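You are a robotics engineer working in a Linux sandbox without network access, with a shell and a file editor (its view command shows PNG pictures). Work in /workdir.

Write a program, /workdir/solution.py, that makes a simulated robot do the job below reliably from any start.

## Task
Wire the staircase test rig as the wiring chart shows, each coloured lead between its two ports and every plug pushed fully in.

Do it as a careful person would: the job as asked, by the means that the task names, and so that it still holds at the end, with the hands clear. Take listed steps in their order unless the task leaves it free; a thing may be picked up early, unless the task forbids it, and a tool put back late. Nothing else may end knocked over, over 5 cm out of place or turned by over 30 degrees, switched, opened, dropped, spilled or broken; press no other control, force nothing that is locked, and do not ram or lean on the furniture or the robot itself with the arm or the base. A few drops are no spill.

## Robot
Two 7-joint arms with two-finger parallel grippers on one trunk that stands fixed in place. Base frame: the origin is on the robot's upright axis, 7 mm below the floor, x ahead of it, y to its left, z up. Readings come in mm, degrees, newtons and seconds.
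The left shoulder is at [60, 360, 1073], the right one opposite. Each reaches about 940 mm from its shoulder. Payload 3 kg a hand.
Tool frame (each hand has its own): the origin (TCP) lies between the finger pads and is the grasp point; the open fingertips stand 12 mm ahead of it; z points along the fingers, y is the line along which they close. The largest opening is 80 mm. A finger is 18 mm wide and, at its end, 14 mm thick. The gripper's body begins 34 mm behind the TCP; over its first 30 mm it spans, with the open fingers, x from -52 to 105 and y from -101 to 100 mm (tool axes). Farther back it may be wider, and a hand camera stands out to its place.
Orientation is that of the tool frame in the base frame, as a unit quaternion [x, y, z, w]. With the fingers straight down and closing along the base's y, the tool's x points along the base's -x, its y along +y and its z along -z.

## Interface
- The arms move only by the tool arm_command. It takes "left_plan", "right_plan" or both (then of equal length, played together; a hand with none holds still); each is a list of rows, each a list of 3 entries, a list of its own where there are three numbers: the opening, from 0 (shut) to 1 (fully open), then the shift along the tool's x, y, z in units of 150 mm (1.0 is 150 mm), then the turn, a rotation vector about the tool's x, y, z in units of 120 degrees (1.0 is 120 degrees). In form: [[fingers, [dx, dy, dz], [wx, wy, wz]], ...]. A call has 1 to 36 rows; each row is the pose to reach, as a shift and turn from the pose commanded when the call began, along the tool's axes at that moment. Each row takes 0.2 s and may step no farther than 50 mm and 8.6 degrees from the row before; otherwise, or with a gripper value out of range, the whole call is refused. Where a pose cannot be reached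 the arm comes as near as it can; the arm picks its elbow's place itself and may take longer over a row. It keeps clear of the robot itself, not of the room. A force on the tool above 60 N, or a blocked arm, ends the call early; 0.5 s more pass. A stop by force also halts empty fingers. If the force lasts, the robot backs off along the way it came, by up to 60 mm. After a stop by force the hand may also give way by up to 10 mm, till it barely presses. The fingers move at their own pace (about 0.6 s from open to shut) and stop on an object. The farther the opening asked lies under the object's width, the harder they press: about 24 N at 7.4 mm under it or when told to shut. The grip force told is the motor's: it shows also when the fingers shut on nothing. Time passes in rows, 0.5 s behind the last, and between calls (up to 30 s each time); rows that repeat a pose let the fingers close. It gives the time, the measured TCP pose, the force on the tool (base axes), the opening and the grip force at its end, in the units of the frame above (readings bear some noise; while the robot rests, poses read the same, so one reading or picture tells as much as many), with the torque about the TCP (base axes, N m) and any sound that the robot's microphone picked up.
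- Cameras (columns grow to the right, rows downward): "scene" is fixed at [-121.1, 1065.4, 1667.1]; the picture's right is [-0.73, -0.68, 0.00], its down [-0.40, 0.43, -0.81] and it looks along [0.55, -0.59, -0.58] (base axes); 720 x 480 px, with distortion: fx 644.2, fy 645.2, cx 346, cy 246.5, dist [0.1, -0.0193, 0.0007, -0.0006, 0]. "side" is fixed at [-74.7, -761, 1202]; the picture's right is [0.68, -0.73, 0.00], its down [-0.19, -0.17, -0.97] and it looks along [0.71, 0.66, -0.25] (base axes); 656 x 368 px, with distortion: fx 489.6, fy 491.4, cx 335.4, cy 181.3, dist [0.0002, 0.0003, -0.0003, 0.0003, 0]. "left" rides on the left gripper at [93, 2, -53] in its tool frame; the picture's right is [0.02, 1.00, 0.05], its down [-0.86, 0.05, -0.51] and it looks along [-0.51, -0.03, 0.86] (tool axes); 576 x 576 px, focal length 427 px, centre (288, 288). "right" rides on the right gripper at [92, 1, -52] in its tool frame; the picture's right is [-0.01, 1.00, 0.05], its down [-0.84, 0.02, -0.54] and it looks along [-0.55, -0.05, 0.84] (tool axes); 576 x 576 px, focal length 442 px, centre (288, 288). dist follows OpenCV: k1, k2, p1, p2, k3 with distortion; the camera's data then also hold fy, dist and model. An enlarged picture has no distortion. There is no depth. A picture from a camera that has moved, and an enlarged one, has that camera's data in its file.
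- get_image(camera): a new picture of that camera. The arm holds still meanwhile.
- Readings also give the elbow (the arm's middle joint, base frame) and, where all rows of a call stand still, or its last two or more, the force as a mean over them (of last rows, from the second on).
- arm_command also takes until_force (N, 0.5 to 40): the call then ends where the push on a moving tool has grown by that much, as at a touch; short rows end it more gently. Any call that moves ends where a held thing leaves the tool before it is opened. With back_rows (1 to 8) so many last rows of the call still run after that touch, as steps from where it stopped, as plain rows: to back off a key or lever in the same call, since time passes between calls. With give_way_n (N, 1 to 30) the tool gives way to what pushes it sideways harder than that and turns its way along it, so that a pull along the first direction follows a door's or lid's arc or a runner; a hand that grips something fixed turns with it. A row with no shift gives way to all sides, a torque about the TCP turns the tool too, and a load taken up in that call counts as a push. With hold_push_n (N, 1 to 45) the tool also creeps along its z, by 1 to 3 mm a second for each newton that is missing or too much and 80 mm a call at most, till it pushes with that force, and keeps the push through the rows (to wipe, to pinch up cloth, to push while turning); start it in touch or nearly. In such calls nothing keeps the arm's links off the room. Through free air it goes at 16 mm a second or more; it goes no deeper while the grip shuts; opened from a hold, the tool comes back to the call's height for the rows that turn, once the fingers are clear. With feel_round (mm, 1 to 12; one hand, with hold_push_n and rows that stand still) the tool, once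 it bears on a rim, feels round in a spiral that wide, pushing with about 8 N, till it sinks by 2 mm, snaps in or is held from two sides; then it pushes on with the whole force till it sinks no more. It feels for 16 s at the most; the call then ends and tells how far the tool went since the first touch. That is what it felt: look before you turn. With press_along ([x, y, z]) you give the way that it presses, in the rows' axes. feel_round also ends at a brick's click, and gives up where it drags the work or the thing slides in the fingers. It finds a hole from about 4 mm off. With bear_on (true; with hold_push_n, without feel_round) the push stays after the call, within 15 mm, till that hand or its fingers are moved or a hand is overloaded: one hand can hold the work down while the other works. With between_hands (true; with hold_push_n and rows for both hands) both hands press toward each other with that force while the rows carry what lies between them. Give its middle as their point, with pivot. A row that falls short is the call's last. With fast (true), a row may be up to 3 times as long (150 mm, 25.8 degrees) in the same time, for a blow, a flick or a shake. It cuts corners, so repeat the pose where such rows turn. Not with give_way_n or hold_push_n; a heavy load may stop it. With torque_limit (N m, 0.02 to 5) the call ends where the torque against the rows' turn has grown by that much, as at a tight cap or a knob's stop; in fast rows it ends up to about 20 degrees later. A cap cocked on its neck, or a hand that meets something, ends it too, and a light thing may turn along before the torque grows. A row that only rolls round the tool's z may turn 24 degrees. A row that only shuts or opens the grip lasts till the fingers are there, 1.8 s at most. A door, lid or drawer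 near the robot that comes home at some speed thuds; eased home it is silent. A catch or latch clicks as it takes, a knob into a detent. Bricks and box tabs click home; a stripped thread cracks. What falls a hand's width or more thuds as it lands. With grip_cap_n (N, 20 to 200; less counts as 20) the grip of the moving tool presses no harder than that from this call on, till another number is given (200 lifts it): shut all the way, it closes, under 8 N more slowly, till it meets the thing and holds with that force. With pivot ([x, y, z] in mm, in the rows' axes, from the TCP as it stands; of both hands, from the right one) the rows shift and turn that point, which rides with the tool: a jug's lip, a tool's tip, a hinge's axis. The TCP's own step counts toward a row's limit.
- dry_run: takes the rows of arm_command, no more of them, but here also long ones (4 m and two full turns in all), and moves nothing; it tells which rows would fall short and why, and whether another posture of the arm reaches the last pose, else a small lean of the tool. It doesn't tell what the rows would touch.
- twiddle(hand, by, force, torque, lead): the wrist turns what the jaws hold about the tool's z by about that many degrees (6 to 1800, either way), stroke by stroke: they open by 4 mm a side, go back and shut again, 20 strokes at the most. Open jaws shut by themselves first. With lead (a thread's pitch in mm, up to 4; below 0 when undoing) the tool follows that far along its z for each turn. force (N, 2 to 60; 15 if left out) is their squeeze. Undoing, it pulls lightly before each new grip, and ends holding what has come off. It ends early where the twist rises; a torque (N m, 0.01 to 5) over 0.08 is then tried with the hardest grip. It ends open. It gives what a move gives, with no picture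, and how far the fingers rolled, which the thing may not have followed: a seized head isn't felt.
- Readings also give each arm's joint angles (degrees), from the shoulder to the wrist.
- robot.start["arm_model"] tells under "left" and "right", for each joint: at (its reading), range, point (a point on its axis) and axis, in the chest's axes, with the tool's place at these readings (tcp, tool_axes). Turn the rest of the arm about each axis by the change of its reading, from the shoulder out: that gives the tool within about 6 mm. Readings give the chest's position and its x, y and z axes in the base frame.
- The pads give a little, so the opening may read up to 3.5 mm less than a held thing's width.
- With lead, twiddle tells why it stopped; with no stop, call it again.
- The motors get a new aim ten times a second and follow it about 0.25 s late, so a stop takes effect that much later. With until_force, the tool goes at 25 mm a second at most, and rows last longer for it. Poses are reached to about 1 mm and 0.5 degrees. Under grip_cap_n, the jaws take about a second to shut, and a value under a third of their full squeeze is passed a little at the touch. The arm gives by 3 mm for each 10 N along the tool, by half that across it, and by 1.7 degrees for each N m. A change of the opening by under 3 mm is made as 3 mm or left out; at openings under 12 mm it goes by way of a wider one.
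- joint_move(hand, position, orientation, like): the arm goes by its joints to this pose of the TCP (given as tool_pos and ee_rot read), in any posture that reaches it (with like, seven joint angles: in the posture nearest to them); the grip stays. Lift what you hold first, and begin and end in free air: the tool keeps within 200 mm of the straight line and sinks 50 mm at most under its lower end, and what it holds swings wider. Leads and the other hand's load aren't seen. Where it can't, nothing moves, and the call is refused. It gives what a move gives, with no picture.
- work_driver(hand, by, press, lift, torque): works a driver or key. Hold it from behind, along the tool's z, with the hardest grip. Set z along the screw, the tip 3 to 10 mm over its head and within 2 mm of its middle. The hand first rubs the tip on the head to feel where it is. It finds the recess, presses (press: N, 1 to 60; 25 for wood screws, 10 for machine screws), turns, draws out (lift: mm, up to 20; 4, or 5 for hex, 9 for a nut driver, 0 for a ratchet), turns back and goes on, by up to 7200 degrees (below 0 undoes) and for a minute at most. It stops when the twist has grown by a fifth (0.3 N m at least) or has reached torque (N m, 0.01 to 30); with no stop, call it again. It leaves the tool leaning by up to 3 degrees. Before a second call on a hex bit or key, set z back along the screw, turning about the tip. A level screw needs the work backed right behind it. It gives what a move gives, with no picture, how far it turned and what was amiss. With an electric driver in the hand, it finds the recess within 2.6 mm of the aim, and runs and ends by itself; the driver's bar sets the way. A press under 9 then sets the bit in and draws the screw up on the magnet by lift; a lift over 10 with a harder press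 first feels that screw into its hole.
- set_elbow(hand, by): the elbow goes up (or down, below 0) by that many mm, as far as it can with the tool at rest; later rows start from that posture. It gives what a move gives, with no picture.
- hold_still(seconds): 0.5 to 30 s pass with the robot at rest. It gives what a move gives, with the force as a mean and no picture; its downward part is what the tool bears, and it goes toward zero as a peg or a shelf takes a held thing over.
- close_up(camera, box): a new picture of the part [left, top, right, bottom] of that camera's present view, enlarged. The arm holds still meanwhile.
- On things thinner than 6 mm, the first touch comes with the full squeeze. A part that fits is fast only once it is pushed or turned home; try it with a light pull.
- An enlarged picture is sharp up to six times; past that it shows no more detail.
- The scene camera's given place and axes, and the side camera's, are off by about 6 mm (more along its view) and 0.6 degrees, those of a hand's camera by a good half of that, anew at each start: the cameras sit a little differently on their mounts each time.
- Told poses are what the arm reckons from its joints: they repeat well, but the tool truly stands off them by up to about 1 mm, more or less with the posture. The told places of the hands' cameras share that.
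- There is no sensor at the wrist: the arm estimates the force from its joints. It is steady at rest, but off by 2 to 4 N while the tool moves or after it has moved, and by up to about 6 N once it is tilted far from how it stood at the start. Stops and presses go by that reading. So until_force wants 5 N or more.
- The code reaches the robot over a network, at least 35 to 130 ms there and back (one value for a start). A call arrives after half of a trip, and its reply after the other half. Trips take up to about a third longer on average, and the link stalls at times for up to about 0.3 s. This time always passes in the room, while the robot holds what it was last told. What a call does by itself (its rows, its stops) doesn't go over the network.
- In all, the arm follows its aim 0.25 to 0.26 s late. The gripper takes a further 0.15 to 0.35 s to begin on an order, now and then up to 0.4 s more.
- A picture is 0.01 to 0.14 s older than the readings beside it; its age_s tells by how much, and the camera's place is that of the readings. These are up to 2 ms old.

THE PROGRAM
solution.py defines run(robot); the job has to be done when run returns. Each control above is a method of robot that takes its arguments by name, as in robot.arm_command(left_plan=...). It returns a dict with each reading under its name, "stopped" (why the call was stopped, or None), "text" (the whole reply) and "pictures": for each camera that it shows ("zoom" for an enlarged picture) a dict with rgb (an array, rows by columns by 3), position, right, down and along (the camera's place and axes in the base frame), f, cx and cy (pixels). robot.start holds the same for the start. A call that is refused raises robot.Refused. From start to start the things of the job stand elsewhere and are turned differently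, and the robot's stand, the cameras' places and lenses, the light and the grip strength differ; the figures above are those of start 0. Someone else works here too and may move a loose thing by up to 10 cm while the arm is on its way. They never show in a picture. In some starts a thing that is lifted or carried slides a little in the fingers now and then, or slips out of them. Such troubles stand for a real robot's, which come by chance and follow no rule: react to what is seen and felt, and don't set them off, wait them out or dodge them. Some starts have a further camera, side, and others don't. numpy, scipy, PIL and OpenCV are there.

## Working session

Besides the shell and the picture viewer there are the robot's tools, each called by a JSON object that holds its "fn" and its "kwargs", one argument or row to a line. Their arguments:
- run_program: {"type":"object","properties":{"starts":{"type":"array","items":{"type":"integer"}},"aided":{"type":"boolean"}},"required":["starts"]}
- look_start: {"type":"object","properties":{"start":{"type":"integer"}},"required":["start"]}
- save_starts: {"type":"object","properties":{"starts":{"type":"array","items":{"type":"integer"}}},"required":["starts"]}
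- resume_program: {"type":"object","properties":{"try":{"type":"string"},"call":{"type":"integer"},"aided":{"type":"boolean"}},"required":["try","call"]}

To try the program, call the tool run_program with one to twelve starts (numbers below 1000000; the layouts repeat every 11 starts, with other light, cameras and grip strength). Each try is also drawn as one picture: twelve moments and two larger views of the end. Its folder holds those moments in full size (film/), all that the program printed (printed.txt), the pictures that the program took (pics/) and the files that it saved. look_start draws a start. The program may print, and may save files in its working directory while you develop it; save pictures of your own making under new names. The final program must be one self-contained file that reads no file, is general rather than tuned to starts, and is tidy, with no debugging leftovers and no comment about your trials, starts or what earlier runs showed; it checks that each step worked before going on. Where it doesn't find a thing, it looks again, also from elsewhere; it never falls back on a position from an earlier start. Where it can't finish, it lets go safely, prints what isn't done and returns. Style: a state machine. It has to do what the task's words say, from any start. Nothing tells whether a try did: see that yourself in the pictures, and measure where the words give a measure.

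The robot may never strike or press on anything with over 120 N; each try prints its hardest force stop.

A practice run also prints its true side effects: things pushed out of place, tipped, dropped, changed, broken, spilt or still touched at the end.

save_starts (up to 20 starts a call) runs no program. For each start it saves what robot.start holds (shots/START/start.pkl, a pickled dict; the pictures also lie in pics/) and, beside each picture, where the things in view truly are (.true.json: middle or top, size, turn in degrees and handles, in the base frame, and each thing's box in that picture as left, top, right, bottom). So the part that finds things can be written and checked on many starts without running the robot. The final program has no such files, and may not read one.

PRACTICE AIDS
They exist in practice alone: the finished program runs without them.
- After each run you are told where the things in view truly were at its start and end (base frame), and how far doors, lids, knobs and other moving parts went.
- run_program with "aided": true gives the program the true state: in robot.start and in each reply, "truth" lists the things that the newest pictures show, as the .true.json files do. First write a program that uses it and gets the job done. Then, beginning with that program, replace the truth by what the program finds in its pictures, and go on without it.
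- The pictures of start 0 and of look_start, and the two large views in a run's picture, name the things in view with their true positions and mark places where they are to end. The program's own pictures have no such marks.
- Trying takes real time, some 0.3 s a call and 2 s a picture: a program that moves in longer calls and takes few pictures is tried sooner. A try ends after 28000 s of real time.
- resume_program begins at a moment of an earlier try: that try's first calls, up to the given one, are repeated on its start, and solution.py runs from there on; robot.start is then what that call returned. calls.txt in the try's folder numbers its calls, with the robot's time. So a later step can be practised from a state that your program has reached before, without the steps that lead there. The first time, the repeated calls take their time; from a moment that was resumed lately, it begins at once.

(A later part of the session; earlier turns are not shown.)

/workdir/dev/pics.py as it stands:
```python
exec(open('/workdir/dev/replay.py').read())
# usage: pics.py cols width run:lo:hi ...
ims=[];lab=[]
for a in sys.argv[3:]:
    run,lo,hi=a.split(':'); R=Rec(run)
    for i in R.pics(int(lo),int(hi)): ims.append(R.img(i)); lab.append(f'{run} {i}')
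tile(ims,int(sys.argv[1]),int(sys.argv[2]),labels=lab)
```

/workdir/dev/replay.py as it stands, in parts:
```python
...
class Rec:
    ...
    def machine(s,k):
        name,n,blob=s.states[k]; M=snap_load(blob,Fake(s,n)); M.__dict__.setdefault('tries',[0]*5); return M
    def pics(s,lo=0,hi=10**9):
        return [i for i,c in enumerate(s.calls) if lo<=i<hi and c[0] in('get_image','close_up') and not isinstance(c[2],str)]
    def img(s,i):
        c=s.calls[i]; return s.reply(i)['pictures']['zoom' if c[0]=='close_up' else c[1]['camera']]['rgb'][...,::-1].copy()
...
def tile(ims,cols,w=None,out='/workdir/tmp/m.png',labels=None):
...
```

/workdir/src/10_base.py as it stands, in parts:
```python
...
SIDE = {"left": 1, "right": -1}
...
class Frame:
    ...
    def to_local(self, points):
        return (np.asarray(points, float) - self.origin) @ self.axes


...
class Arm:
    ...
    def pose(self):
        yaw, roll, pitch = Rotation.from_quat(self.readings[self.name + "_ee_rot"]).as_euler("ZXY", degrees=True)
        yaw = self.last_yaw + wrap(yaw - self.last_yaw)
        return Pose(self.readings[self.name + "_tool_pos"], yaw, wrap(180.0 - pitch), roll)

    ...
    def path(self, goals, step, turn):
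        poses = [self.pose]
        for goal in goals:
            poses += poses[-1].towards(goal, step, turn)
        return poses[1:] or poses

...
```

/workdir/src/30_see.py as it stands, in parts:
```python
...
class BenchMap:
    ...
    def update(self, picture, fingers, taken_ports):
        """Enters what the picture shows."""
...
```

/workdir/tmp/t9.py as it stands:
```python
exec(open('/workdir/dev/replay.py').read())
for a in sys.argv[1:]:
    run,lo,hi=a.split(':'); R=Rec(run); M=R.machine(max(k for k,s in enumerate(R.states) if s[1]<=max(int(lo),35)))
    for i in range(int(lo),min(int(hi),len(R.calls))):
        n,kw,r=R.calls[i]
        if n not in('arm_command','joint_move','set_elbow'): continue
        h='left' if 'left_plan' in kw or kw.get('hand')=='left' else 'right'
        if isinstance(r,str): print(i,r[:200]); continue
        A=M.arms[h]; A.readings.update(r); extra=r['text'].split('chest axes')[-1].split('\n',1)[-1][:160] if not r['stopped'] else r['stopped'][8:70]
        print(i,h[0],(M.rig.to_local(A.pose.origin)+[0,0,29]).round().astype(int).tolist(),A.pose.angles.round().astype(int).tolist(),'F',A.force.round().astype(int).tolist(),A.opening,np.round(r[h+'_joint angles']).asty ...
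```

{"fn": "run_program", "kwargs": {
  "starts": [37,26,38,42,35,34],
  "aided": true
}}

```text
start 37: the program ran to its end; ended at 1361 s after 614 calls; force stops 0; side effects: sr black is still touched; picture: runs/014_start37/film.png
truly, at the start (base frame, mm): brown test lead middle [744.0, 121.0, 739.0]; brown plug middle [851.0, 153.0, 743.0], turned -85.0 degrees; brown plug middle [855.0, 109.0, 743.0], turned -85.0 degrees; black test lead middle [656.0, 345.0, 739.0]; black plug middle [766.0, 366.0, 743.0], turned -90.0 degrees; black plug middle [765.0, 322.0, 743.0], turned -90.0 degrees; yellow test lead middle [738.0, 241.0, 739.0]; yellow plug middle [849.0, 248.0, 743.0], turned -98.0 degrees; yellow plug middle [843.0, 204.0, 743.0], turned -98.0 degrees; red test lead middle [800.0, -494.0, 742.0]; red plug middle [902.0, -449.0, 743.0], turned -82.0 degrees; red plug middle [909.0, -493.0, 743.0], turned -82.0 degrees; blue test lead middle [652.0, -474.0, 739.0]; blue plug middle [762.0, -459.0, 743.0], turned -94.0 degrees; blue plug middle [759.0, -503.0, 743.0], turned -94.0 degrees; right test rig rocker middle [756.0, -218.0, 815.0], turned to -6.0 degrees (shut -6.0, open 6.0)
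truly, at the end (base frame, mm): brown test lead middle [609.0, -39.0, 752.0]; brown plug middle [708.0, -85.0, 765.0], turned -95.0 degrees; brown plug middle [713.0, -34.0, 765.0], turned -95.0 degrees; black test lead middle [607.0, 42.0, 753.0]; black plug middle [719.0, 43.0, 765.0], turned -95.0 degrees; black plug middle [692.0, 25.0, 749.0], turned -98.0 degrees; yellow test lead middle [635.0, -99.0, 755.0]; yellow plug middle [697.0, -213.0, 765.0], turned -96.0 degrees; yellow plug middle [716.0, 4.0, 765.0], turned -95.0 degrees; red test lead middle [590.0, -267.0, 752.0]; red plug middle [689.0, -302.0, 765.0], turned -95.0 degrees; red plug middle [694.0, -251.0, 765.0], turned -95.0 degrees; blue test lead middle [615.0, -225.0, 760.0]; blue plug middle [685.0, -340.0, 765.0], turned -96.0 degrees; blue plug middle [705.0, -123.0, 765.0], turned -95.0 degrees; left test rig rocker middle [776.0, -1.0, 815.0], turned to -6.0 degrees (shut -6.0, open 6.0)
truly, parts that move: right test rig rocker turns from -6 (shut) to 6 (open) degrees: -6 at the start, -6 to -6 on the way, -6 at the end; left test rig rocker turns from -6 (shut) to 6 (open) degrees: -6 at the start, -6 to -6 on the way, -6 at the end

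start 26: the program ran to its end; ended at 1263 s after 607 calls; force stops 0; side effects: none; picture: runs/014_start26/film.png
truly, at the start (base frame, mm): brown test lead middle [744.0, 121.0, 739.0]; brown plug middle [851.0, 153.0, 743.0], turned -85.0 degrees; brown plug middle [855.0, 109.0, 743.0], turned -85.0 degrees; black test lead middle [656.0, 345.0, 739.0]; black plug middle [766.0, 366.0, 743.0], turned -90.0 degrees; black plug middle [765.0, 322.0, 743.0], turned -90.0 degrees; yellow test lead middle [738.0, 241.0, 739.0]; yellow plug middle [849.0, 248.0, 743.0], turned -98.0 degrees; yellow plug middle [843.0, 204.0, 743.0], turned -98.0 degrees; red test lead middle [800.0, -494.0, 742.0]; red plug middle [902.0, -449.0, 743.0], turned -82.0 degrees; red plug middle [909.0, -493.0, 743.0], turned -82.0 degrees; blue test lead middle [652.0, -474.0, 739.0]; blue plug middle [762.0, -459.0, 743.0], turned -94.0 degrees; blue plug middle [759.0, -503.0, 743.0], turned -94.0 degrees; right test rig rocker middle [756.0, -218.0, 815.0], turned to -6.0 degrees (shut -6.0, open 6.0)
truly, at the end (base frame, mm): brown test lead middle [608.0, -58.0, 750.0]; brown plug middle [708.0, -85.0, 765.0], turned -95.0 degrees; brown plug middle [713.0, -34.0, 765.0], turned -95.0 degrees; black test lead middle [647.0, -63.0, 763.0]; black plug middle [720.0, 42.0, 765.0], turned -94.0 degrees; black plug middle [700.0, -175.0, 765.0], turned -95.0 degrees; yellow test lead middle [631.0, -98.0, 756.0]; yellow plug middle [697.0, -213.0, 765.0], turned -96.0 degrees; yellow plug middle [716.0, 4.0, 765.0], turned -95.0 degrees; red test lead middle [591.0, -276.0, 750.0]; red plug middle [689.0, -302.0, 765.0], turned -95.0 degrees; red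 plug middle [693.0, -251.0, 765.0], turned -95.0 degrees; blue test lead middle [614.0, -228.0, 760.0]; blue plug middle [685.0, -340.0, 765.0], turned -96.0 degrees; blue plug middle [705.0, -123.0, 765.0], turned -95.0 degrees
truly, parts that move: right test rig rocker turns from -6 (shut) to 6 (open) degrees: -6 at the start, -6 to -6 on the way, -6 at the end; left test rig rocker turns from -6 (shut) to 6 (open) degrees: -6 at the start, -6 to -6 on the way, -6 at the end

start 38: the program ran to its end; ended at 1323 s after 649 calls; force stops 0; side effects: none; picture: runs/014_start38/film.png
truly, at the start (base frame, mm): brown test lead middle [742.0, 97.0, 738.0]; brown plug middle [854.0, 102.0, 742.0], turned -99.0 degrees; brown plug middle [848.0, 58.0, 742.0], turned -99.0 degrees; black test lead middle [741.0, 212.0, 738.0]; black plug middle [849.0, 259.0, 742.0], turned -74.0 degrees; black plug middle [839.0, 237.0, 742.0], turned -62.0 degrees; yellow test lead middle [798.0, 156.0, 738.0]; yellow plug middle [909.0, 167.0, 742.0], turned -92.0 degrees; yellow plug middle [905.0, 124.0, 742.0], turned -100.0 degrees; red test lead middle [780.0, -454.0, 739.0]; red plug middle [890.0, -451.0, 742.0], turned -130.0 degrees; red plug middle [861.0, -485.0, 742.0], turned -130.0 degrees; blue test lead middle [547.0, -678.0, 738.0]; blue plug middle [644.0, -621.0, 742.0], turned -71.0 degrees; blue plug middle [658.0, -663.0, 742.0], turned -71.0 degrees; right test rig rocker middle [728.0, -283.0, 815.0], turned to -6.0 degrees (shut -6.0, open 6.0)
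truly, at the end (base frame, mm): brown test lead middle [588.0, -112.0, 749.0]; brown plug middle [687.0, -145.0, 764.0], turned -98.0 degrees; brown plug middle [694.0, -94.0, 764.0], turned -98.0 degrees; black test lead middle [601.0, -114.0, 747.0]; black plug middle [706.0, -17.0, 764.0], turned -98.0 degrees; black plug middle [674.0, -235.0, 764.0], turned -99.0 degrees; yellow test lead middle [603.0, -152.0, 763.0]; yellow plug middle [668.0, -274.0, 764.0], turned -99.0 degrees; yellow plug middle [700.0, -56.0, 764.0], turned -98.0 degrees; red test lead middle [560.0, -320.0, 749.0]; red plug middle [655.0, -364.0, 764.0], turned -99.0 degrees; red plug middle [662.0, -312.0, 764.0], turned -99.0 degrees; blue test lead middle [588.0, -282.0, 770.0]; blue plug middle [649.0, -402.0, 764.0], turned -99.0 degrees; blue plug middle [681.0, -184.0, 764.0], turned -98.0 degrees; right test rig rocker middle [728.0, -283.0, 815.0], turned to -6.0 degrees (shut -6.0, open 6.0)
truly, parts that move: right test rig rocker turns from -6 (shut) to 6 (open) degrees: -6 at the start, -6 to -6 on the way, -6 at the end; left test rig rocker turns from -6 (shut) to 6 (open) degrees: -6 at the start, -6 to -6 on the way, -6 at the end

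start 42: the program ran to its end; ended at 1401 s after 682 calls; force stops 0; side effects: none; picture: runs/014_start42/film.png
truly, at the start (base frame, mm): brown test lead middle [819.0, 203.0, 738.0]; brown plug middle [927.0, 181.0, 741.0], turned -113.0 degrees; brown plug middle [913.0, 139.0, 741.0], turned -113.0 degrees; black test lead middle [810.0, 396.0, 738.0]; black plug middle [921.0, 393.0, 741.0], turned -103.0 degrees; black plug middle [912.0, 350.0, 741.0], turned -103.0 degrees; yellow test lead middle [788.0, 239.0, 739.0]; yellow plug middle [880.0, 295.0, 741.0], turned -76.0 degrees; yellow plug middle [901.0, 253.0, 742.0], turned -71.0 degrees; red test lead middle [686.0, -384.0, 738.0]; red plug middle [797.0, -372.0, 741.0], turned -95.0 degrees; red plug middle [793.0, -415.0, 741.0], turned -95.0 degrees; blue test lead middle [757.0, -567.0, 738.0]; blue plug middle [850.0, -506.0, 741.0], turned -68.0 degrees; blue plug middle [866.0, -547.0, 741.0], turned -68.0 degrees; right test rig rocker middle [807.0, -161.0, 813.0], turned to -6.0 degrees (shut -6.0, open 6.0)
truly, at the end (base frame, mm): brown test lead middle [642.0, -2.0, 750.0]; brown plug middle [746.0, -35.0, 764.0], turned -89.0 degrees; brown plug middle [745.0, 17.0, 763.0], turned -89.0 degrees; black test lead middle [593.0, 76.0, 703.0]; black plug middle [545.0, 87.0, 543.0], turned 90.0 degrees; black plug middle [744.0, 93.0, 764.0], turned -89.0 degrees; yellow test lead middle [666.0, -54.0, 757.0]; yellow plug middle [748.0, -162.0, 764.0], turned -90.0 degrees; yellow plug middle [745.0, 54.0, 764.0], turned -89.0 degrees; red test lead middle [649.0, -209.0, 748.0]; red plug middle [749.0, -251.0, 763.0], turned -89.0 degrees; red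 plug middle [749.0, -200.0, 763.0], turned -89.0 degrees; blue test lead middle [664.0, -185.0, 764.0]; blue plug middle [750.0, -289.0, 764.0], turned -89.0 degrees; blue plug middle [746.0, -72.0, 764.0], turned -89.0 degrees
truly, parts that move: right test rig rocker turns from -6 (shut) to 6 (open) degrees: -6 at the start, -6 to -6 on the way, -6 at the end; left test rig rocker turns from -6 (shut) to 6 (open) degrees: -6 at the start, -6 to -6 on the way, -6 at the end

start 35: the program ran to its end; ended at 1215 s after 599 calls; force stops 0; side effects: none; picture: runs/014_start35/film.png
truly, at the start (base frame, mm): brown test lead middle [666.0, 187.0, 742.0]; brown plug middle [764.0, 132.0, 746.0], turned -130.0 degrees; brown plug middle [735.0, 99.0, 746.0], turned -130.0 degrees; black test lead middle [707.0, 366.0, 742.0]; black plug middle [815.0, 337.0, 746.0], turned -116.0 degrees; black plug middle [795.0, 298.0, 746.0], turned -116.0 degrees; yellow test lead middle [803.0, 214.0, 742.0]; yellow plug middle [911.0, 185.0, 746.0], turned -117.0 degrees; yellow plug middle [891.0, 145.0, 746.0], turned -117.0 degrees; red test lead middle [777.0, -513.0, 748.0]; red plug middle [875.0, -464.0, 746.0], turned -75.0 degrees; red plug middle [887.0, -507.0, 746.0], turned -75.0 degrees; blue test lead middle [701.0, -462.0, 742.0]; blue plug middle [797.0, -519.0, 746.0], turned -132.0 degrees; blue plug middle [768.0, -552.0, 746.0], turned -132.0 degrees; left test rig rocker middle [778.0, -12.0, 819.0], turned to -6.0 degrees (shut -6.0, open 6.0)
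truly, at the end (base frame, mm): brown test lead middle [617.0, -54.0, 755.0]; brown plug middle [713.0, -43.0, 768.0], turned -97.0 degrees; brown plug middle [707.0, -94.0, 768.0], turned -97.0 degrees; black test lead middle [648.0, -86.0, 750.0]; black plug middle [723.0, 34.0, 768.0], turned -96.0 degrees; black plug middle [696.0, -184.0, 768.0], turned -97.0 degrees; yellow test lead middle [644.0, -105.0, 762.0]; yellow plug middle [692.0, -223.0, 768.0], turned -97.0 degrees; yellow plug middle [718.0, -5.0, 768.0], turned -97.0 degrees; red test lead middle [683.0, -380.0, 745.0]; red plug middle [764.0, -441.0, 746.0], turned -115.0 degrees; red plug middle [760.0, -458.0, 746.0], turned -131.0 degrees; blue test lead middle [648.0, -242.0, 751.0]; blue plug middle [676.0, -351.0, 768.0], turned -97.0 degrees; blue plug middle [703.0, -132.0, 768.0], turned -98.0 degrees
truly, parts that move: left test rig rocker turns from -6 (shut) to 6 (open) degrees: -6 at the start, -6 to -6 on the way, -6 at the end; right test rig rocker turns from -6 (shut) to 6 (open) degrees: -6 at the start, -6 to -6 on the way, -6 at the end

start 34: the program ran to its end; ended at 1539 s after 759 calls; force stops 0; side effects: sr brown is still touched; sr yellow is still touched; picture: runs/014_start34/film.png
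truly, at the start (base frame, mm): brown test lead middle [769.0, 257.0, 749.0]; brown plug middle [863.0, 199.0, 751.0], turned -131.0 degrees; brown plug middle [846.0, 179.0, 751.0], turned -127.0 degrees; black test lead middle [665.0, 402.0, 747.0]; black plug middle [777.0, 409.0, 751.0], turned -98.0 degrees; black plug middle [771.0, 365.0, 751.0], turned -98.0 degrees; yellow test lead middle [775.0, 277.0, 749.0]; yellow plug middle [883.0, 302.0, 751.0], turned -87.0 degrees; yellow plug middle [883.0, 282.0, 751.0], turned -76.0 degrees; red test lead middle [822.0, -350.0, 747.0]; red plug middle [933.0, -334.0, 751.0], turned -117.0 degrees; red plug middle [913.0, -374.0, 751.0], turned -117.0 degrees; blue test lead middle [819.0, -434.0, 747.0]; blue plug middle [930.0, -433.0, 751.0], turned -101.0 degrees; blue plug middle [922.0, -476.0, 751.0], turned -101.0 degrees; left test rig rocker middle [798.0, 56.0, 823.0], turned to -6.0 degrees (shut -6.0, open 6.0)
truly, at the end (base frame, mm): brown test lead middle [634.0, 8.0, 762.0]; brown plug middle [735.0, -32.0, 773.0], turned -92.0 degrees; brown plug middle [737.0, 20.0, 773.0], turned -92.0 degrees; black test lead middle [664.0, 17.0, 760.0]; black plug middle [732.0, -122.0, 773.0], turned -92.0 degrees; black plug middle [739.0, 97.0, 773.0], turned -92.0 degrees; yellow test lead middle [642.0, -8.0, 755.0]; yellow plug middle [609.0, 50.0, 751.0], turned 44.0 degrees; yellow plug middle [738.0, 58.0, 773.0], turned -110.0 degrees; red test lead middle [628.0, -210.0, 757.0]; red plug middle [728.0, -250.0, 773.0], turned -92.0 degrees; red plug middle [730.0, -199.0, 773.0], turned -92.0 degrees; blue test lead middle [646.0, -178.0, 772.0]; blue plug middle [727.0, -289.0, 773.0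], turned -92.0 degrees; blue plug middle [734.0, -70.0, 773.0], turned -92.0 degrees; left test rig rocker middle [798.0, 56.0, 823.0], turned to -6.0 degrees (shut -6.0, open 6.0)
truly, parts that move: left test rig rocker turns from -6 (shut) to 6 (open) degrees: -6 at the start, -6 to -6 on the way, -6 at the end; right test rig rocker turns from -6 (shut) to 6 (open) degrees: -6 at the start, -6 to -6 on the way, -6 at the end
```

```bash
cd /workdir && python3 dev/log.py 014_start37 014_start26 014_start38 014_start42 014_start35 014_start34 | sed -e 's/TROUBLE touch_down: a finger came down on something | r[0-9]* force/!FING/g; s/TROUBLE carry: dropped | None//g; s/TROUBLE \([a-z_]*\): the hand met something, or lost what it held/!\1-met/g; s/TROUBLE choose: no loose plug is in view and within reach | None/!NOPLUG/g; s/TROUBLE grip: the fingers closed to/!closed/g; s/ | None//g; s/ o1[0-9]//g; s/ g[0-9] -\?[0-9.]*//g; s/ 0\]/]/g'
```

```text
== 014_start37 ; 45G black pL [-3 518] [-1] P0t17; 77G yellow pL [89 364] [-7] P1t18; 109G black pR [-82 330] [67] DEVDROP [-83 142 32] 0.0 ; 129G yellow pL [54 371] [31] -> [-133 342] 66; 148G yellow pR [-132 342] [57] P6t17; 187G black cL [-85 157] [-33 25] -> [-111 286] 45 !drag-met | r7 the held thing left the tool; 204 black cR [-97 136] [-49 25] -> [-137 302] 46; 207G black cL [-104 149] [-45 25] -> [-128 305] 57 !FING; 222G black cL [-103 145] [-57 25] -> [-129 306] 51 !closed 0.0 mm; 239 black cR [-91 141] [127 -40] -> [-129 302] 231; 242 black cL [-98 161] [-52 25] -> [-128 305] 55; 247G black cL [-71 147] [-32 25] -> [-136 291] 75 !touch_down-met | r12 force; 260G brown cL [-69 262] [-84 25] -> [-225 390] -112; 278G brown pL [-63 307] [-25] P2t17; 309G brown pL [-63 329] [45] DEVDROP [-82 277 33] 0.0 ; 328G brown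 pR [-67 283] [-1] o38 P3t18; 360G blue cR [-110 -327] [83] -> [-225 -360] 90; 378G red cR [-50 -379] [97] -> [-135 -540] 119; 396G blue pR [-64 -300] [1] P9t18; 427G blue pR [-35 -352] [-23] P4t18; 459G red pR [-25 -397] [37] P8t18; 490G red pR [-49 -385] [-61] P7t15; 521 black cL [-79 174] [-34 25] -> [-129 306] 78; 526G black cL [-82 157] [-223 -40] -> [-119 280] -128 !closed 0.0 mm; 543G black cL [-90 192] [-48 25] -> [-112 288] 23 !drag-met | r7 force; 562G black cR [-74 197] [-24 25] -> [-123 303] 96 !drag-met | r6 force; 582 black cR [-77 211] [-12] -> [-131 296] 90; 584G black cL [-69 190] [-18] -> [-117 289] 54 !closed 0.0 mm; 602 black cL [-97 180] [-29] -> [-157 266] 19; 604 black cL [-163 158] [-149] -> [-110 224] -160; 606G black cL [-87 183] [-16] -> [-127 296] 30 !closed 0.0 mm DEV STOP real 1395
== 014_start26 ; 45G black pL [-3 474] [-1] DEVDROP [-83 212 32] 0.0 ; 64G black pL [-46 450] [41] P0t17; 95G black cL [-74 194] [1] -> [-125 269] 33; 113G black pR [-63 321] [40] o31 DEVDROP [-83 171 30] 0.0 ; 140 black cL [-101 199] [-21] -> [-126 289] 65; 144 black cL [-100 200] [-23] -> [-126 289] 62; 148G black pR [-72 186] [-10] o31 !carry-met | r4 force; 175 black cL [-99 192] [-8] -> [-125 289] 67; 179 black cL [-99 192] [-10] -> [-126 289] 63; 183 black cL [-107 193] [-7] -> [-128 281] 68; 187G yellow pL [86 365] [-7] P1t18; 218G yellow pL [7 346] [27] -> [-109 320] 57; 236G yellow pR [-107 324] [43] P6t18; 269G brown cL [-72 261] [-79 25] -> [-225 540] -128; 288G brown pL [-109 402] [-49] P2t14; 320G brown pR [-96 327] [55] P3t18; 353G blue cR [-109 -330] [-95] -> [-225 -360] -89; 371G blue pR [-61 -304] [1] o23 P9t18; 403G blue cR [-84 -366] [-3] -> [-106 -389] -74; 421G red cR [-99 -392] [72] -> [-225 -630] 106 !drag-met | r16 force; 440G red pR [-60 -376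] [39] P8t18; 471G blue pR [-112 -418] [-85] P4t18; 503G red pR [-92 -321] [-63] P7t17; 535G black pR [-70 179] [10 25] o36 -> [-135 278] 99 !touch_down-met | r12 force; 548 black cR [-107 187] [18] -> [-143 240] 107; 550G black cL [-98 185] [-9] -> [-107 290] 52 !drag-met | r7 force; 570G black pR [-66 301] [1] o38 P5t21 inspect@598 finish@604 All leads are in. real 1399
== 014_start38 ; 48G black cL [50 440] [32] -> [14 509] 55; 67G black pL [82 485] [17] P0t18; 99G black pR [-64 366] [53] P5t18; 132G brown cL [-67 316] [78] -> [-225 510] 47; 151G brown pL [-102 383] [-45] DEVDROP [-84 204 28] 0.0 ; 170G brown pR [-70 214] [-29] P2t19; 202 brown pL [-73 411] [29]; 205G brown pR [-77 386] [57] P3t19; 238G yellow cL [-18 378] [-90] -> [-105 390] -94 TROUBLE survey: the left hand did not get where it was sent; 260G yellow pL [58 356] [-9] P1t18; 290G yellow pL [33 372] [25] -> [-66 358] 43; 308G yellow pR [-68 356] [43] P6t19; 341G blue pR [7 -415] [19] P9t18; 371G blue pR [15 -430] [-49] DEVDROP [-83 -192 30] 0.0 ; 390 blue pR [-62 -171] [1] o38; 392G blue cR [-81 -196] [10] -> [-108 -330] -87 !drag-met | r4 force; 411G blue cR [-88 -196] [4] -> [-110 -293] -53 !closed 0.0 mm; 428G blue cR [-96 -196] [17] -> [-115 -286] -39 !drag-met | r5 force; 460G red cR [60 -260] [-82 -40] -> [-165 -510] -62; 492G red pR [-38 -383] [-7] P8t18; 524G red pR [-42 -397] [-93] P7t17; 555 blue cR [-73 -184] [21 25] -> [-74 -329] -65; 559G blue cR [-70 -191] [27 25] -> [-80 -325] -65 !touch_down-met | r12 force; 572 blue cR [-80 -195] [24 25] -> [-106 -299] -67; 574 blue cR [-109 -256] [55] -> [-75 -396] 55; 576G blue cR [-66 -197] [28 25] -> [-62 -328] -60 !drag-met | r10 force; 595G blue cR [-64 -255] [42] -> [-57 -328] -22; 613G blue pR [-17 -331] [13] o38 P4t18 inspect@640 finish@646 All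 leads are in. real 1379
== 014_start42 ; 45G yellow cL [-36 313] [-70] -> [-195 450] -104; 63G yellow pL [-47 368] [-19] P1t18; 92G yellow pL [-32 412] [51] -> [-132 302] 72; 110G yellow pR [-131 299] [69] P6t14; 142G brown cL [-3 333] [61] -> [-225 510] 53; 161G brown pL [-100 388] [-33] DEVDROP [-85 258 30] 0.0 ; 180G brown pL [-76 257] [-25] DEVDROP [-76 257 30] 0.0 ; 199G brown pL [-71 257] [-29] P2t17; 228G brown pL [-68 409] [71] P3t18; 258G black cL [-15 513] [76] -> [-75 540] 73; 276G black pL [78 465] [-13] P0t17; 307G black pL [63 448] [47] -> [-134 302] 76; 325G black pL [-116 381] [9] -> [-134 302] 76; 343G black NUDGE L [-111 129] [19] o0 -> [-123 164] 19; 356G black cL [-142 141] [-80] -> [-171 263] -21 !FING; 370G black cL [-142 147] [-86] -> [-173 280] -19 !FING; 384G black cL [-143 138] [-108] -> [-165 273] -36 !FING; 398 black cL [-148 119] [-28] -> [-151 265] 43; 400 black cR [-143 145] [94] -> [-172 274] 168; 403G red cR [-150 -280] [85] -> [-225 -360] 106; 421G red pR [-72 -284] [17] P8t17; 451G red pR [-56 -328] [-25] P7t18; 482G blue cR [-81 -494] [-70] -> [-135 -510] -71; 500G blue pR [13 -429] [17] P9t18; 529G blue pR [18 -445] [-43] P4t17; 560G black cL [-144 144] [-115] -> [-171 273] -40 !FING; 575G black cL [-147 143] [-87] -> [-170 270] -10 !NOPLUG !NOPLUG !NOPLUG !NOPLUG !NOPLUG DEV STOP real 1408
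== 014_start35 ; 45G black pL [20 464] [-27] DEVDROP [-82 191 31] 0.0 ; 65G black cL [-146 360] [-94] -> [-195 630] -140; 83G black pL [-56 523] [-53] P0t18; 114G black pL [-154 429] [21] o23 -> [-132 342] -116; 132G black pR [-143 348] [75] P5t21; 170G brown pL [-108 475] [-77] P2t18; 203G brown cL [-168 381] [-69] o9 -> [-144 320] -106; 221G brown pR [-145 365] [75] P3t18; 253G yellow cL [-22 409] [59] -> [-105 450] 57; 272G yellow pL [39 358] [-29] P1t18; 301G yellow pL [44 389] [33] -> [-87 319] 47; 319G yellow pR [-91 318] [47] P6t19; 352G blue pR [123 -342] [-41] P9t17; 384G blue pR [97 -353] [-55 13] TROUBLE carry: there is no clear way for the plug; 402G blue pR [98 -351] [-53] DEVDROP [-84 -231 46] 0.0 ; 421G blue pR [-118 -334] [-69] P4t18 !NOPLUG !NOPLUG !NOPLUG !NOPLUG !NOPLUG !NOPLUG !NOPLUG !NOPLUG DEV STOP real 1285
== 014_start34 ; 45G black pL [5 462] [-7] P0t19; 76 black pL [-12 459] [51]; 82G black pL [-10 456] [51] P5t18; 114G yellow cL [86 369] [15 25] -> [65 451] 30; 132G yellow pL [118 401] [1] DEVDROP [-81 155 32] 0.0 ; 152G yellow pL [5 402] [45 13] P1t16; 182G yellow cL [-104 176] [52 25] -> [-131 341] 52 !FING; 196 yellow cL [-104 192] [-126 -40] -> [-134 347] -126; 198G yellow pL [-70 118] [-7] -> [-133 282] 71 !touch_down-met | r12 force; 211G yellow cL [-97 185] [-123 -40] -> [-131 341] -123 !drag-met | r17 force; 230 yellow cL [-68 162] [-16 25] o23 -> [-146 245] -78; 232G yellow cL [-117 282] [-112] -> [-134 -39] -112 !FING; 246 yellow cL [-68 162] [-16 25] o23 -> [-147 246] -78; 248G yellow cL [-122 276] [-119] -> [-137 -45] -119 !drag-met | r30 force; 277G brown cL [-47 399] [56] -> [-195 510] 55; 295G brown pL [-72 385] [-35] P2t18; 326G brown pL [-46 393] [61] P3t18 P3t19 P3t18 P3t18 aim@461 set_down@461; 472G brown cL [-125 206] [47]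 -> [-144 248] 65 !FING; 486G brown cL [-124 206] [-130] -> [-143 248] -112 !FING; 500G brown cL [-130 200] [35] -> [-147 241] 53 !FING; 514G brown cL [-139 195] [26] -> [-152 235] 44; 532G brown pR [-119 270] [57] P3t19; 563G red cR [15 -272] [-86 -40] -> [-225 -510] -64; 581G red NUDGE R [-86 -428] [15] o0 -> [-75 -462] 15; 594G red pR [-91 -390] [7] DEVDROP [-84 -222 31] 0.0 ; 613G red pR [-75 -229] [3] P8t19; 642G red pR [-80 -402] [-87] P7t18; 671G blue cR [6 -344] [-96] -> [-75 -420] -77; 689G blue pR [81 -343] [15] P9t18; 718G blue pR [70 -379] [-23] P4t19; 749 yellow cL [-147 97] [20] -> [-76 358] 20; 752G yellow cR [-158 73] [120] -> [-155 282] 120 !FING DEV STOP real 1711
```

```bash
cd /workdir && python3 tmp/t9.py 014_start42:315:322 014_start42:333:340 014_start38:249:256 | cut -c1-135; python3 dev/pics.py 8 240 014_start42:321:328 014_start42:339:346 014_start35:382:387 014_start35:450:458 014_start34:327:340 014_start34:460:476; grep -l "left the tool" runs/01*/printed.txt
```

```text
315 l [-134, 302, 27] [76, 0, 0] F [1, 1, -2] 11.5 [48, 42, -31, 116, 40, 33, 65] 
316 l [-134, 301, 12] [76, 0, 0] F [-1, 2, 1] 11.5 [47, 44, -29, 115, 41, 32, 65] 
317 l [-133, 301, 12] [76, 0, 0] F [1, 1, 2] 31.4 [47, 44, -29, 115, 41, 32, 65] 
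318 l [-134, 302, 57] [76, 0, 0] F [1, 0, -1] 31.5 [50, 39, -33, 117, 37, 35, 67] 
319 l [-133, 302, 57] [76, 0, 0] F [-1, -1, -2] 79.8 [50, 39, -33, 117, 37, 35, 67] 
320 l [-133, 301, 130] [76, 0, 0] F [0, -1, -4] 79.8 [56, 30, -41, 119, 30, 41, 72] 
321 l [-155, 96, 288] [1, -17, 0] F [0, 1, -2] 79.8 [48, 33, -23, 80, 20, 86, 24] 
333 l [-134, 302, 27] [76, 0, 0] F [2, 0, -4] 12.5 [52, 44, -34, 115, 44, 34, 63] 
334 l [-134, 302, 12] [76, 0, 0] F [1, 2, 0] 12.5 [50, 46, -33, 114, 45, 33, 62] 
335 l [-134, 302, 12] [76, 0, 0] F [0, 1, 0] 32.3 [50, 46, -32, 114, 45, 33, 62] 
336 l [-134, 303, 58] [76, 0, 0] F [0, 1, -4] 32.3 [53, 40, -37, 117, 40, 36, 65] 
337 l [-134, 303, 58] [76, 0, 0] F [0, 1, -4] 79.8 [53, 40, -37, 117, 40, 36, 65] 
338 l [-134, 302, 130] [76, 0, 0] F [0, 1, -3] 79.8 [58, 32, -43, 119, 32, 42, 70] 
339 l [-156, 94, 288] [1, -18, 0] F [1, 1, -3] 79.8 [51, 34, -26, 79, 22, 87, 23] heard: thud
249 l [-105, 390, 12] [-94, 0, 0] F [1, 1, 2] 22.0 [145, -63, -126, 107, -68, 51, -39] 
250 l [-105, 390, 58] [-94, 0, 0] F [0, 2, 1] 22.0 [143, -58, -122, 109, -63, 53, -40] 
251 l [-105, 390, 58] [-94, 0, 0] F [-1, 3, 1] 79.8 [143, -58, -122, 109, -63, 53, -40] 
252 l [-105, 390, 129] [-94, 0, 0] F [-1, 1, 2] 79.8 [138, -52, -115, 111, -58, 58, -43] 
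253 l [-132, 152, 262] [-24, -7, 0] F [1, 0, 0] 79.8 [164, -69, -92, 86, -64, 94, 46] 
254 l [-132, 153, 262] [-25, -7, 0] F [0, 0, 0] 79.8 [164, -69, -92, 86, -64, 94, 45] 
255 l [-334, 640, 315] [0, 0, 0] F [1, 1, 1] 79.8 [71, -80, -64, 140, -64, 99, 34] 
runs/014_start37/printed.txt
```

View /workdir/tmp/m.png

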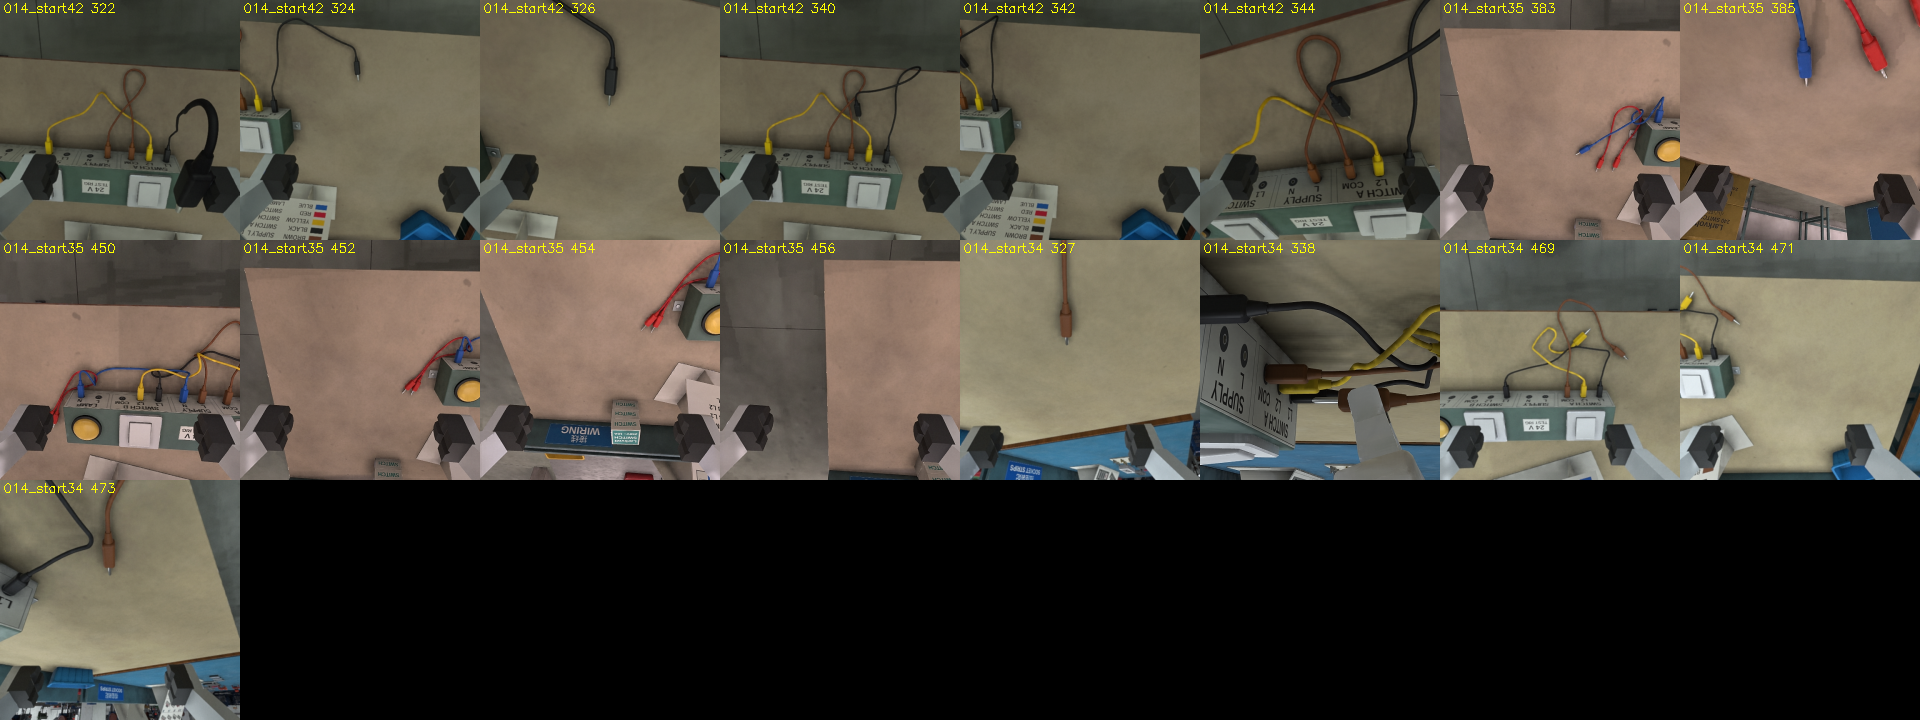

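```bash
cd /workdir && cat > tmp/t14.py <<'E'
exec(open('/workdir/dev/replay.py').read())
R=Rec('014_start42'); im=R.img(322); im=cv2.resize(im[220:540,330:576],None,fx=2.4,fy=2.4,interpolation=cv2.INTER_CUBIC); im=np.clip(255*(im/255.)**0.55,0,255).astype(np.uint8)
r=R.calls[322][2]; M=R.machine(max(k for k,s in enumerate(R.states) if s[1]<=322)); A=M.arms['left']; A.readings.update(R.calls[321][2])
for t in r['truth']:
    if 'black plug' in str(t.get('name')): print({k:v for k,v in t.items() if k!='box'}, A.pose.to_local(np.array(t['middle'])).round())
print([ (i,R.calls[i][2].get('clock')) for i in range(316,325)])
R2=Rec('014_start34'); im2=R2.img(R2.pics(338)[1])
tile([im,im2],2)
E
python3 tmp/t14.py; python3 tmp/t9.py 014_start34:341:354 | cut -c1-62;  python3 tmp/t9.py 014_start42:285:304 | cut -c1-62
```

```text
341 l [-41, 66, 39] [-1, 18, 0] F [-2, 1, 0] 11.7 [164, -99, -
342 l [-39, 66, 38] [-1, 18, 0] F [-2, 1, 0] 11.7 [164, -99, -
343 l [-36, 67, 38] [-1, 18, -1] F [-2, 1, -1] 11.7 [164, -99,
344 l [-37, 69, 38] [-1, 18, 0] F [-1, 1, -1] 11.7 [164, -99, 
345 l [-37, 68, 38] [-1, 18, 0] F [-1, 1, -1] 11.7 [164, -99, 
346 l [-34, 69, 38] [-1, 18, 0] F [-1, 1, -1] 11.7 [164, -99, 
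347 l [-36, 67, 38] [-1, 18, -1] F [-1, 0, -2] 11.7 [164, -99,
348 l [-37, 67, 38] [-1, 18, 0] F [-1, 1, -2] 11.7 [164, -99, 
349 l [-35, 68, 38] [-1, 18, 0] F [-2, 1, -1] 11.7 [164, -99, 
350 l [-38, 66, 40] [-2, 18, 0] F [-2, 2, -1] 11.7 [164, -99, 
351 l [-38, 66, 40] [-2, 18, 0] F [-2, 2, -1] 11.7 [164, -99, 
352 l [-36, 67, 40] [-2, 18, 0] F [-2, 0, -2] 11.7 [164, -98, 
353 l [-37, 66, 36] [-2, 18, -1] F [-1, 0, -1] 11.7 [164, -99,
285 l [-82, 191, 59] [1, 18, 0] F [0, 0, -2] 11.5 [47, 44, -22
286 l [-81, 191, 61] [1, 18, 0] F [0, 1, -3] 11.5 [48, 43, -22
287 r [-106, -57, 103] [80, 23, 0] F [-1, 2, 1] 79.7 [0, 32, 1
289 l [-82, 191, 47] [1, 18, 0] F [0, -1, 0] 11.5 [46, 45, -21
291 l [-42, 190, 36] [1, 18, 0] F [-1, 0, 0] 11.5 [43, 50, -20
292 l [-41, 191, 37] [0, 17, 0] F [-1, -1, -2] 11.5 [42, 50, -
293 l [-31, 191, 36] [1, 18, 0] F [-1, 1, -3] 11.5 [42, 52, -2
294 l [-26, 191, 36] [1, 17, 1] F [-23, 5, 3] 11.5 [42, 53, -2
295 l [-23, 191, 36] [1, 17, 1] F [-40, 8, 7] 11.5 [42, 53, -2
296 l [-23, 191, 36] [1, 17, 0] F [-10, 2, 0] 11.5 [41, 53, -2
297 l [-23, 191, 36] [1, 18, 0] F [-2, 1, -1] 11.5 [41, 53, -2
298 l [-23, 191, 36] [1, 18, 0] F [-2, 0, -2] 21.4 [41, 53, -2
299 l [-23, 191, 58] [1, 18, 0] F [0, 1, 0] 21.4 [42, 50, -21,
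300 l [-23, 191, 58] [1, 18, 0] F [0, 1, 0] 80.0 [42, 50, -21,
301 l [-24, 192, 130] [1, 18, 0] F [1, 0, -2] 80.0 [44, 42, -2
302 r [-315, -367, 315] [0, 0, 0] F [0, 3, -2] 79.7 [-15, -24,
303 l [-157, 94, 289] [1, -17, 0] F [1, 1, -2] 80.0 [46, 32, -Traceback (most recent call last):
  File "/workdir/tmp/t14.py", line 5, in <module>
    if 'black plug' in str(t.get('name')): print({k:v for k,v in t.items() if k!='box'}, A.pose.to_local(np.array(t['middle'])).round())
                                                                                                                  ~^^^^^^^^^^
KeyError: 'middle'
```

View /workdir/tmp/m.png

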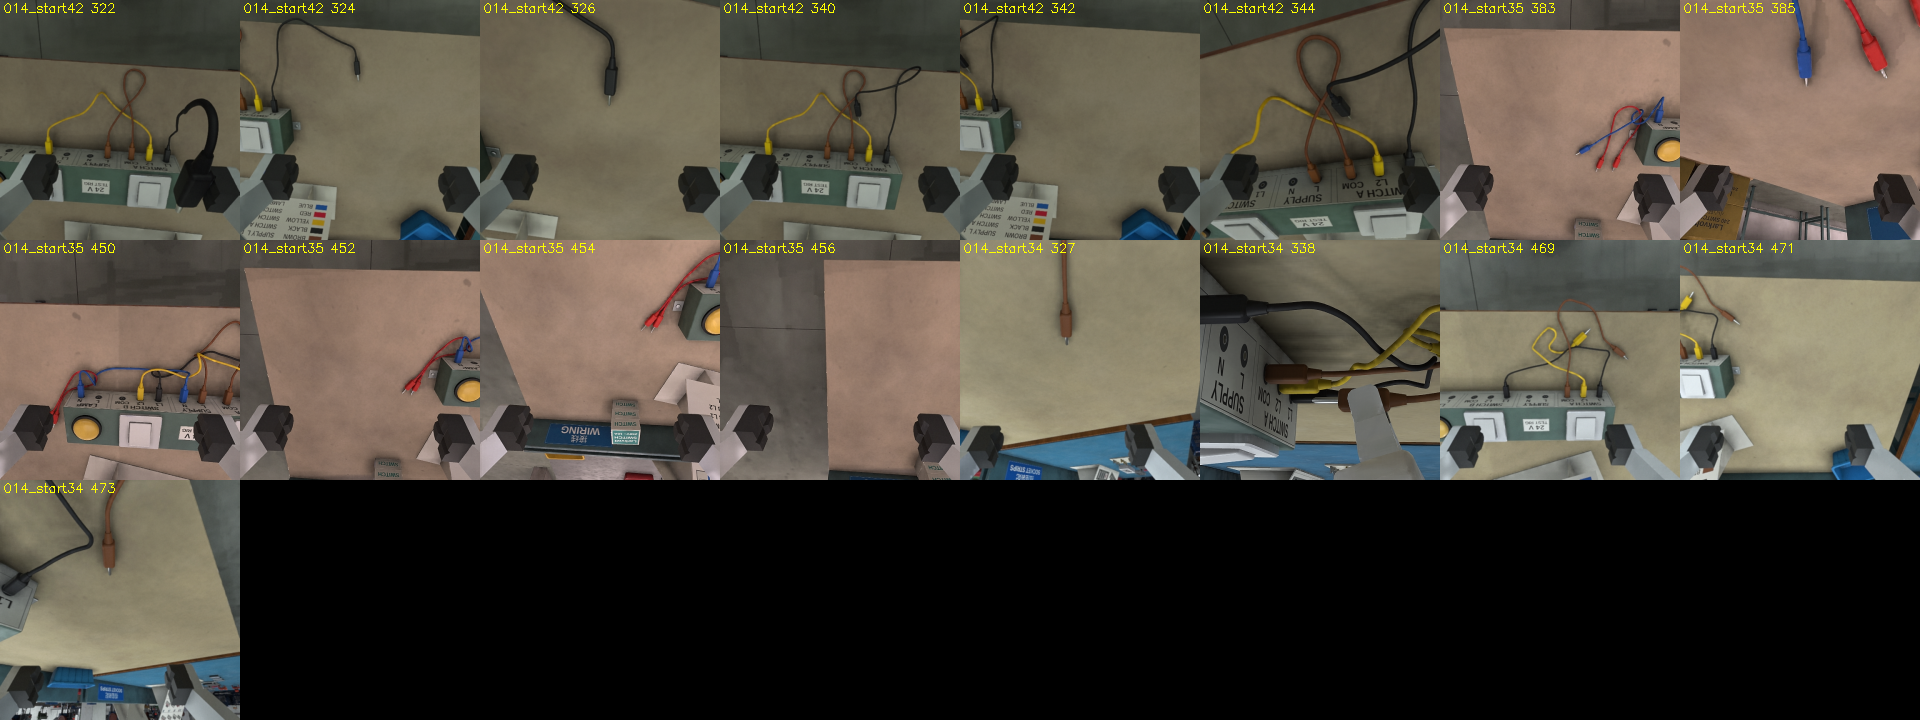

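```bash
cd /workdir && sed -i "s/, A.pose.to_local(np.array(t\['middle'\])).round())/, A.pose.origin, A.pose.angles)/" tmp/t14.py && cat >> tmp/t14.py <<'E'
import glob,os
for d in sorted(glob.glob('runs/01[234]_*')):
    R=Rec(os.path.basename(d)); o=d[9:]
    for h in SIDE:
        J=np.array([r[h+'_joint angles'] for n,kw,r in R.calls if n=='arm_command' and not isinstance(r,str)]); o+=f" {h[0]} j1 {J[:,0].min():.0f}..{J[:,0].max():.0f} j3 {J[:,2].min():.0f}..{J[:,2].max():.0f}"
    print(o[5:],end='; ')
E
python3 tmp/t14.py
```

```text
{'name': 'black plug', 'centre': [607.0, 29.0, 1016.0], 'size': [12.0, 12.0, 56.0], 'yaw': -88.0, 'tilt': 73, 'foot_top_z': [1001.0, 1030.0]} [ 602.2   -5.6 1023.2] [  0.92 -17.38   0.03]
{'name': 'black plug', 'centre': [744.0, 92.0, 764.0], 'size': [12.0, 12.0, 56.0], 'yaw': -89.0, 'tilt': 90, 'foot_top_z': [757.0, 770.0]} [ 602.2   -5.6 1023.2] [  0.92 -17.38   0.03]
[(316, 664.1), (317, 665.4), (318, 667.8), (319, 669.2), (320, 672.7), (321, 675.7), (322, None), (323, 679.2), (324, None)]
25 l j1 -79..53 j3 -34..78 r j1 -53..51 j3 -52..57; 26 l j1 -19..144 j3 -126..38 r j1 -30..72 j3 -70..30; 27 l j1 -29..48 j3 -25..36 r j1 -15..138 j3 -152..26; 28 l j1 -39..56 j3 -46..36 r j1 -46..45 j3 -22..39; 29 l j1 -24..139 j3 -124..43 r j1 -18..79 j3 -69..39; 30 l j1 -20..143 j3 -130..33 r j1 -39..61 j3 -59..44; 31 l j1 -44..51 j3 -40..43 r j1 -46..60 j3 -53..49; 32 l j1 -27..127 j3 -124..40 r j1 -23..52 j3 -37..34; 33 l j1 -53..164 j3 -162..57 r j1 -27..49 j3 -29..44; 34 l j1 -22..57 j3 -49..42 r j1 -157..13 j3 16..143; 35 l j1 -10..62 j3 -51..33 r j1 -8..69 j3 -69..22; 36 l j1 -26..54 j3 -33..43 r j1 -57..55 j3 -55..57; 37 l j1 -23..143 j3 -126..42 r j1 -33..114 j3 -133..42; 38 l j1 -13..62 j3 -43..40 r j1 -7..149 j3 -162..19; 39 l j1 -36..51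 j3 -41..38 r j1 -43..53 j3 -34..48; 40 l j1 -29..59 j3 -43..42 r j1 -17..121 j3 -122..30; 41 l j1 -26..140 j3 -127..39 r j1 -36..62 j3 -60..40; 42 l j1 -41..50 j3 -37..41 r j1 -155..38 j3 -13..139; 43 l j1 -29..147 j3 -130..41 r j1 -42..49 j3 -47..55; 48 l j1 -22..140 j3 -123..41 r j1 -40..124 j3 -120..67; 26 l j1 -20..61 j3 -46..38 r j1 -17..78 j3 -72..30; 34 l j1 -23..164 j3 -143..42 r j1 -163..14 j3 15..144; 35 l j1 -27..158 j3 -129..33 r j1 -20..125 j3 -135..22; 37 l j1 -53..43 j3 -24..58 r j1 -56..124 j3 -142..38; 38 l j1 -12..164 j3 -128..38 r j1 -16..140 j3 -163..19; 42 l j1 -142..58 j3 -44..145 r j1 -36..53 j3 -44..41; 
```

View /workdir/tmp/m.png

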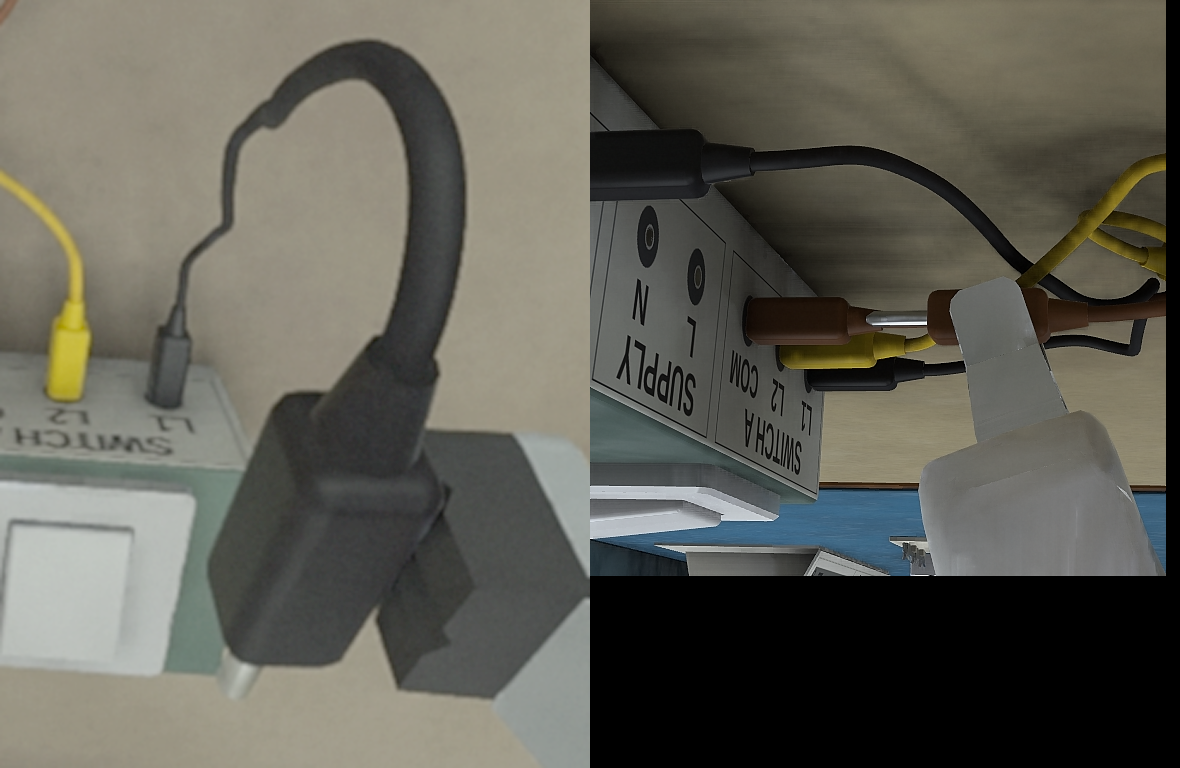

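```bash
cd /workdir && grep -n "66[3-9]\.[0-9]" runs/014_start42/calls.txt | cut -c1-120; cat > solution.py <<'E'
def run(robot):
    def look(tag):
        r = robot.get_image(camera="left")
        print(tag, [t["centre"] for t in r.get("truth", []) if t["name"] == "black plug"])
    def go(rows, **k):
        r = robot.arm_command(left_plan=rows, **k); print(r["clock"], r["left_tool_pos"], r["left_opening"], r.get("heard"))
    o = 31.4 / 80
    go([[o, [0, 0, -10 * k / 150], [0, 0, 0]] for k in (1, 2, 3)]); look("lifted")
    go([[o, [0, 8 * s / 150, 0], [0, 0, 0]] for s in (1, -1, 1, -1, 0)], fast=True); look("shaken")
    go([[o, [0, 0, 15 * s / 150], [0, 0, 0]] for s in (-1, 1, -1, 1, 0)], fast=True); look("shaken z")
    for _ in range(3):
        go([[o, [0, 0, 10 * k / 150], [0, 0, 0]] for k in (1, 2, 3, 3.1, 2, 1, 0)]); look("tapped")
E
```

```text
317:317 664.1 s arm_command
318:318 665.4 s arm_command
319:319 667.8 s arm_command
320:320 669.2 s arm_command
```

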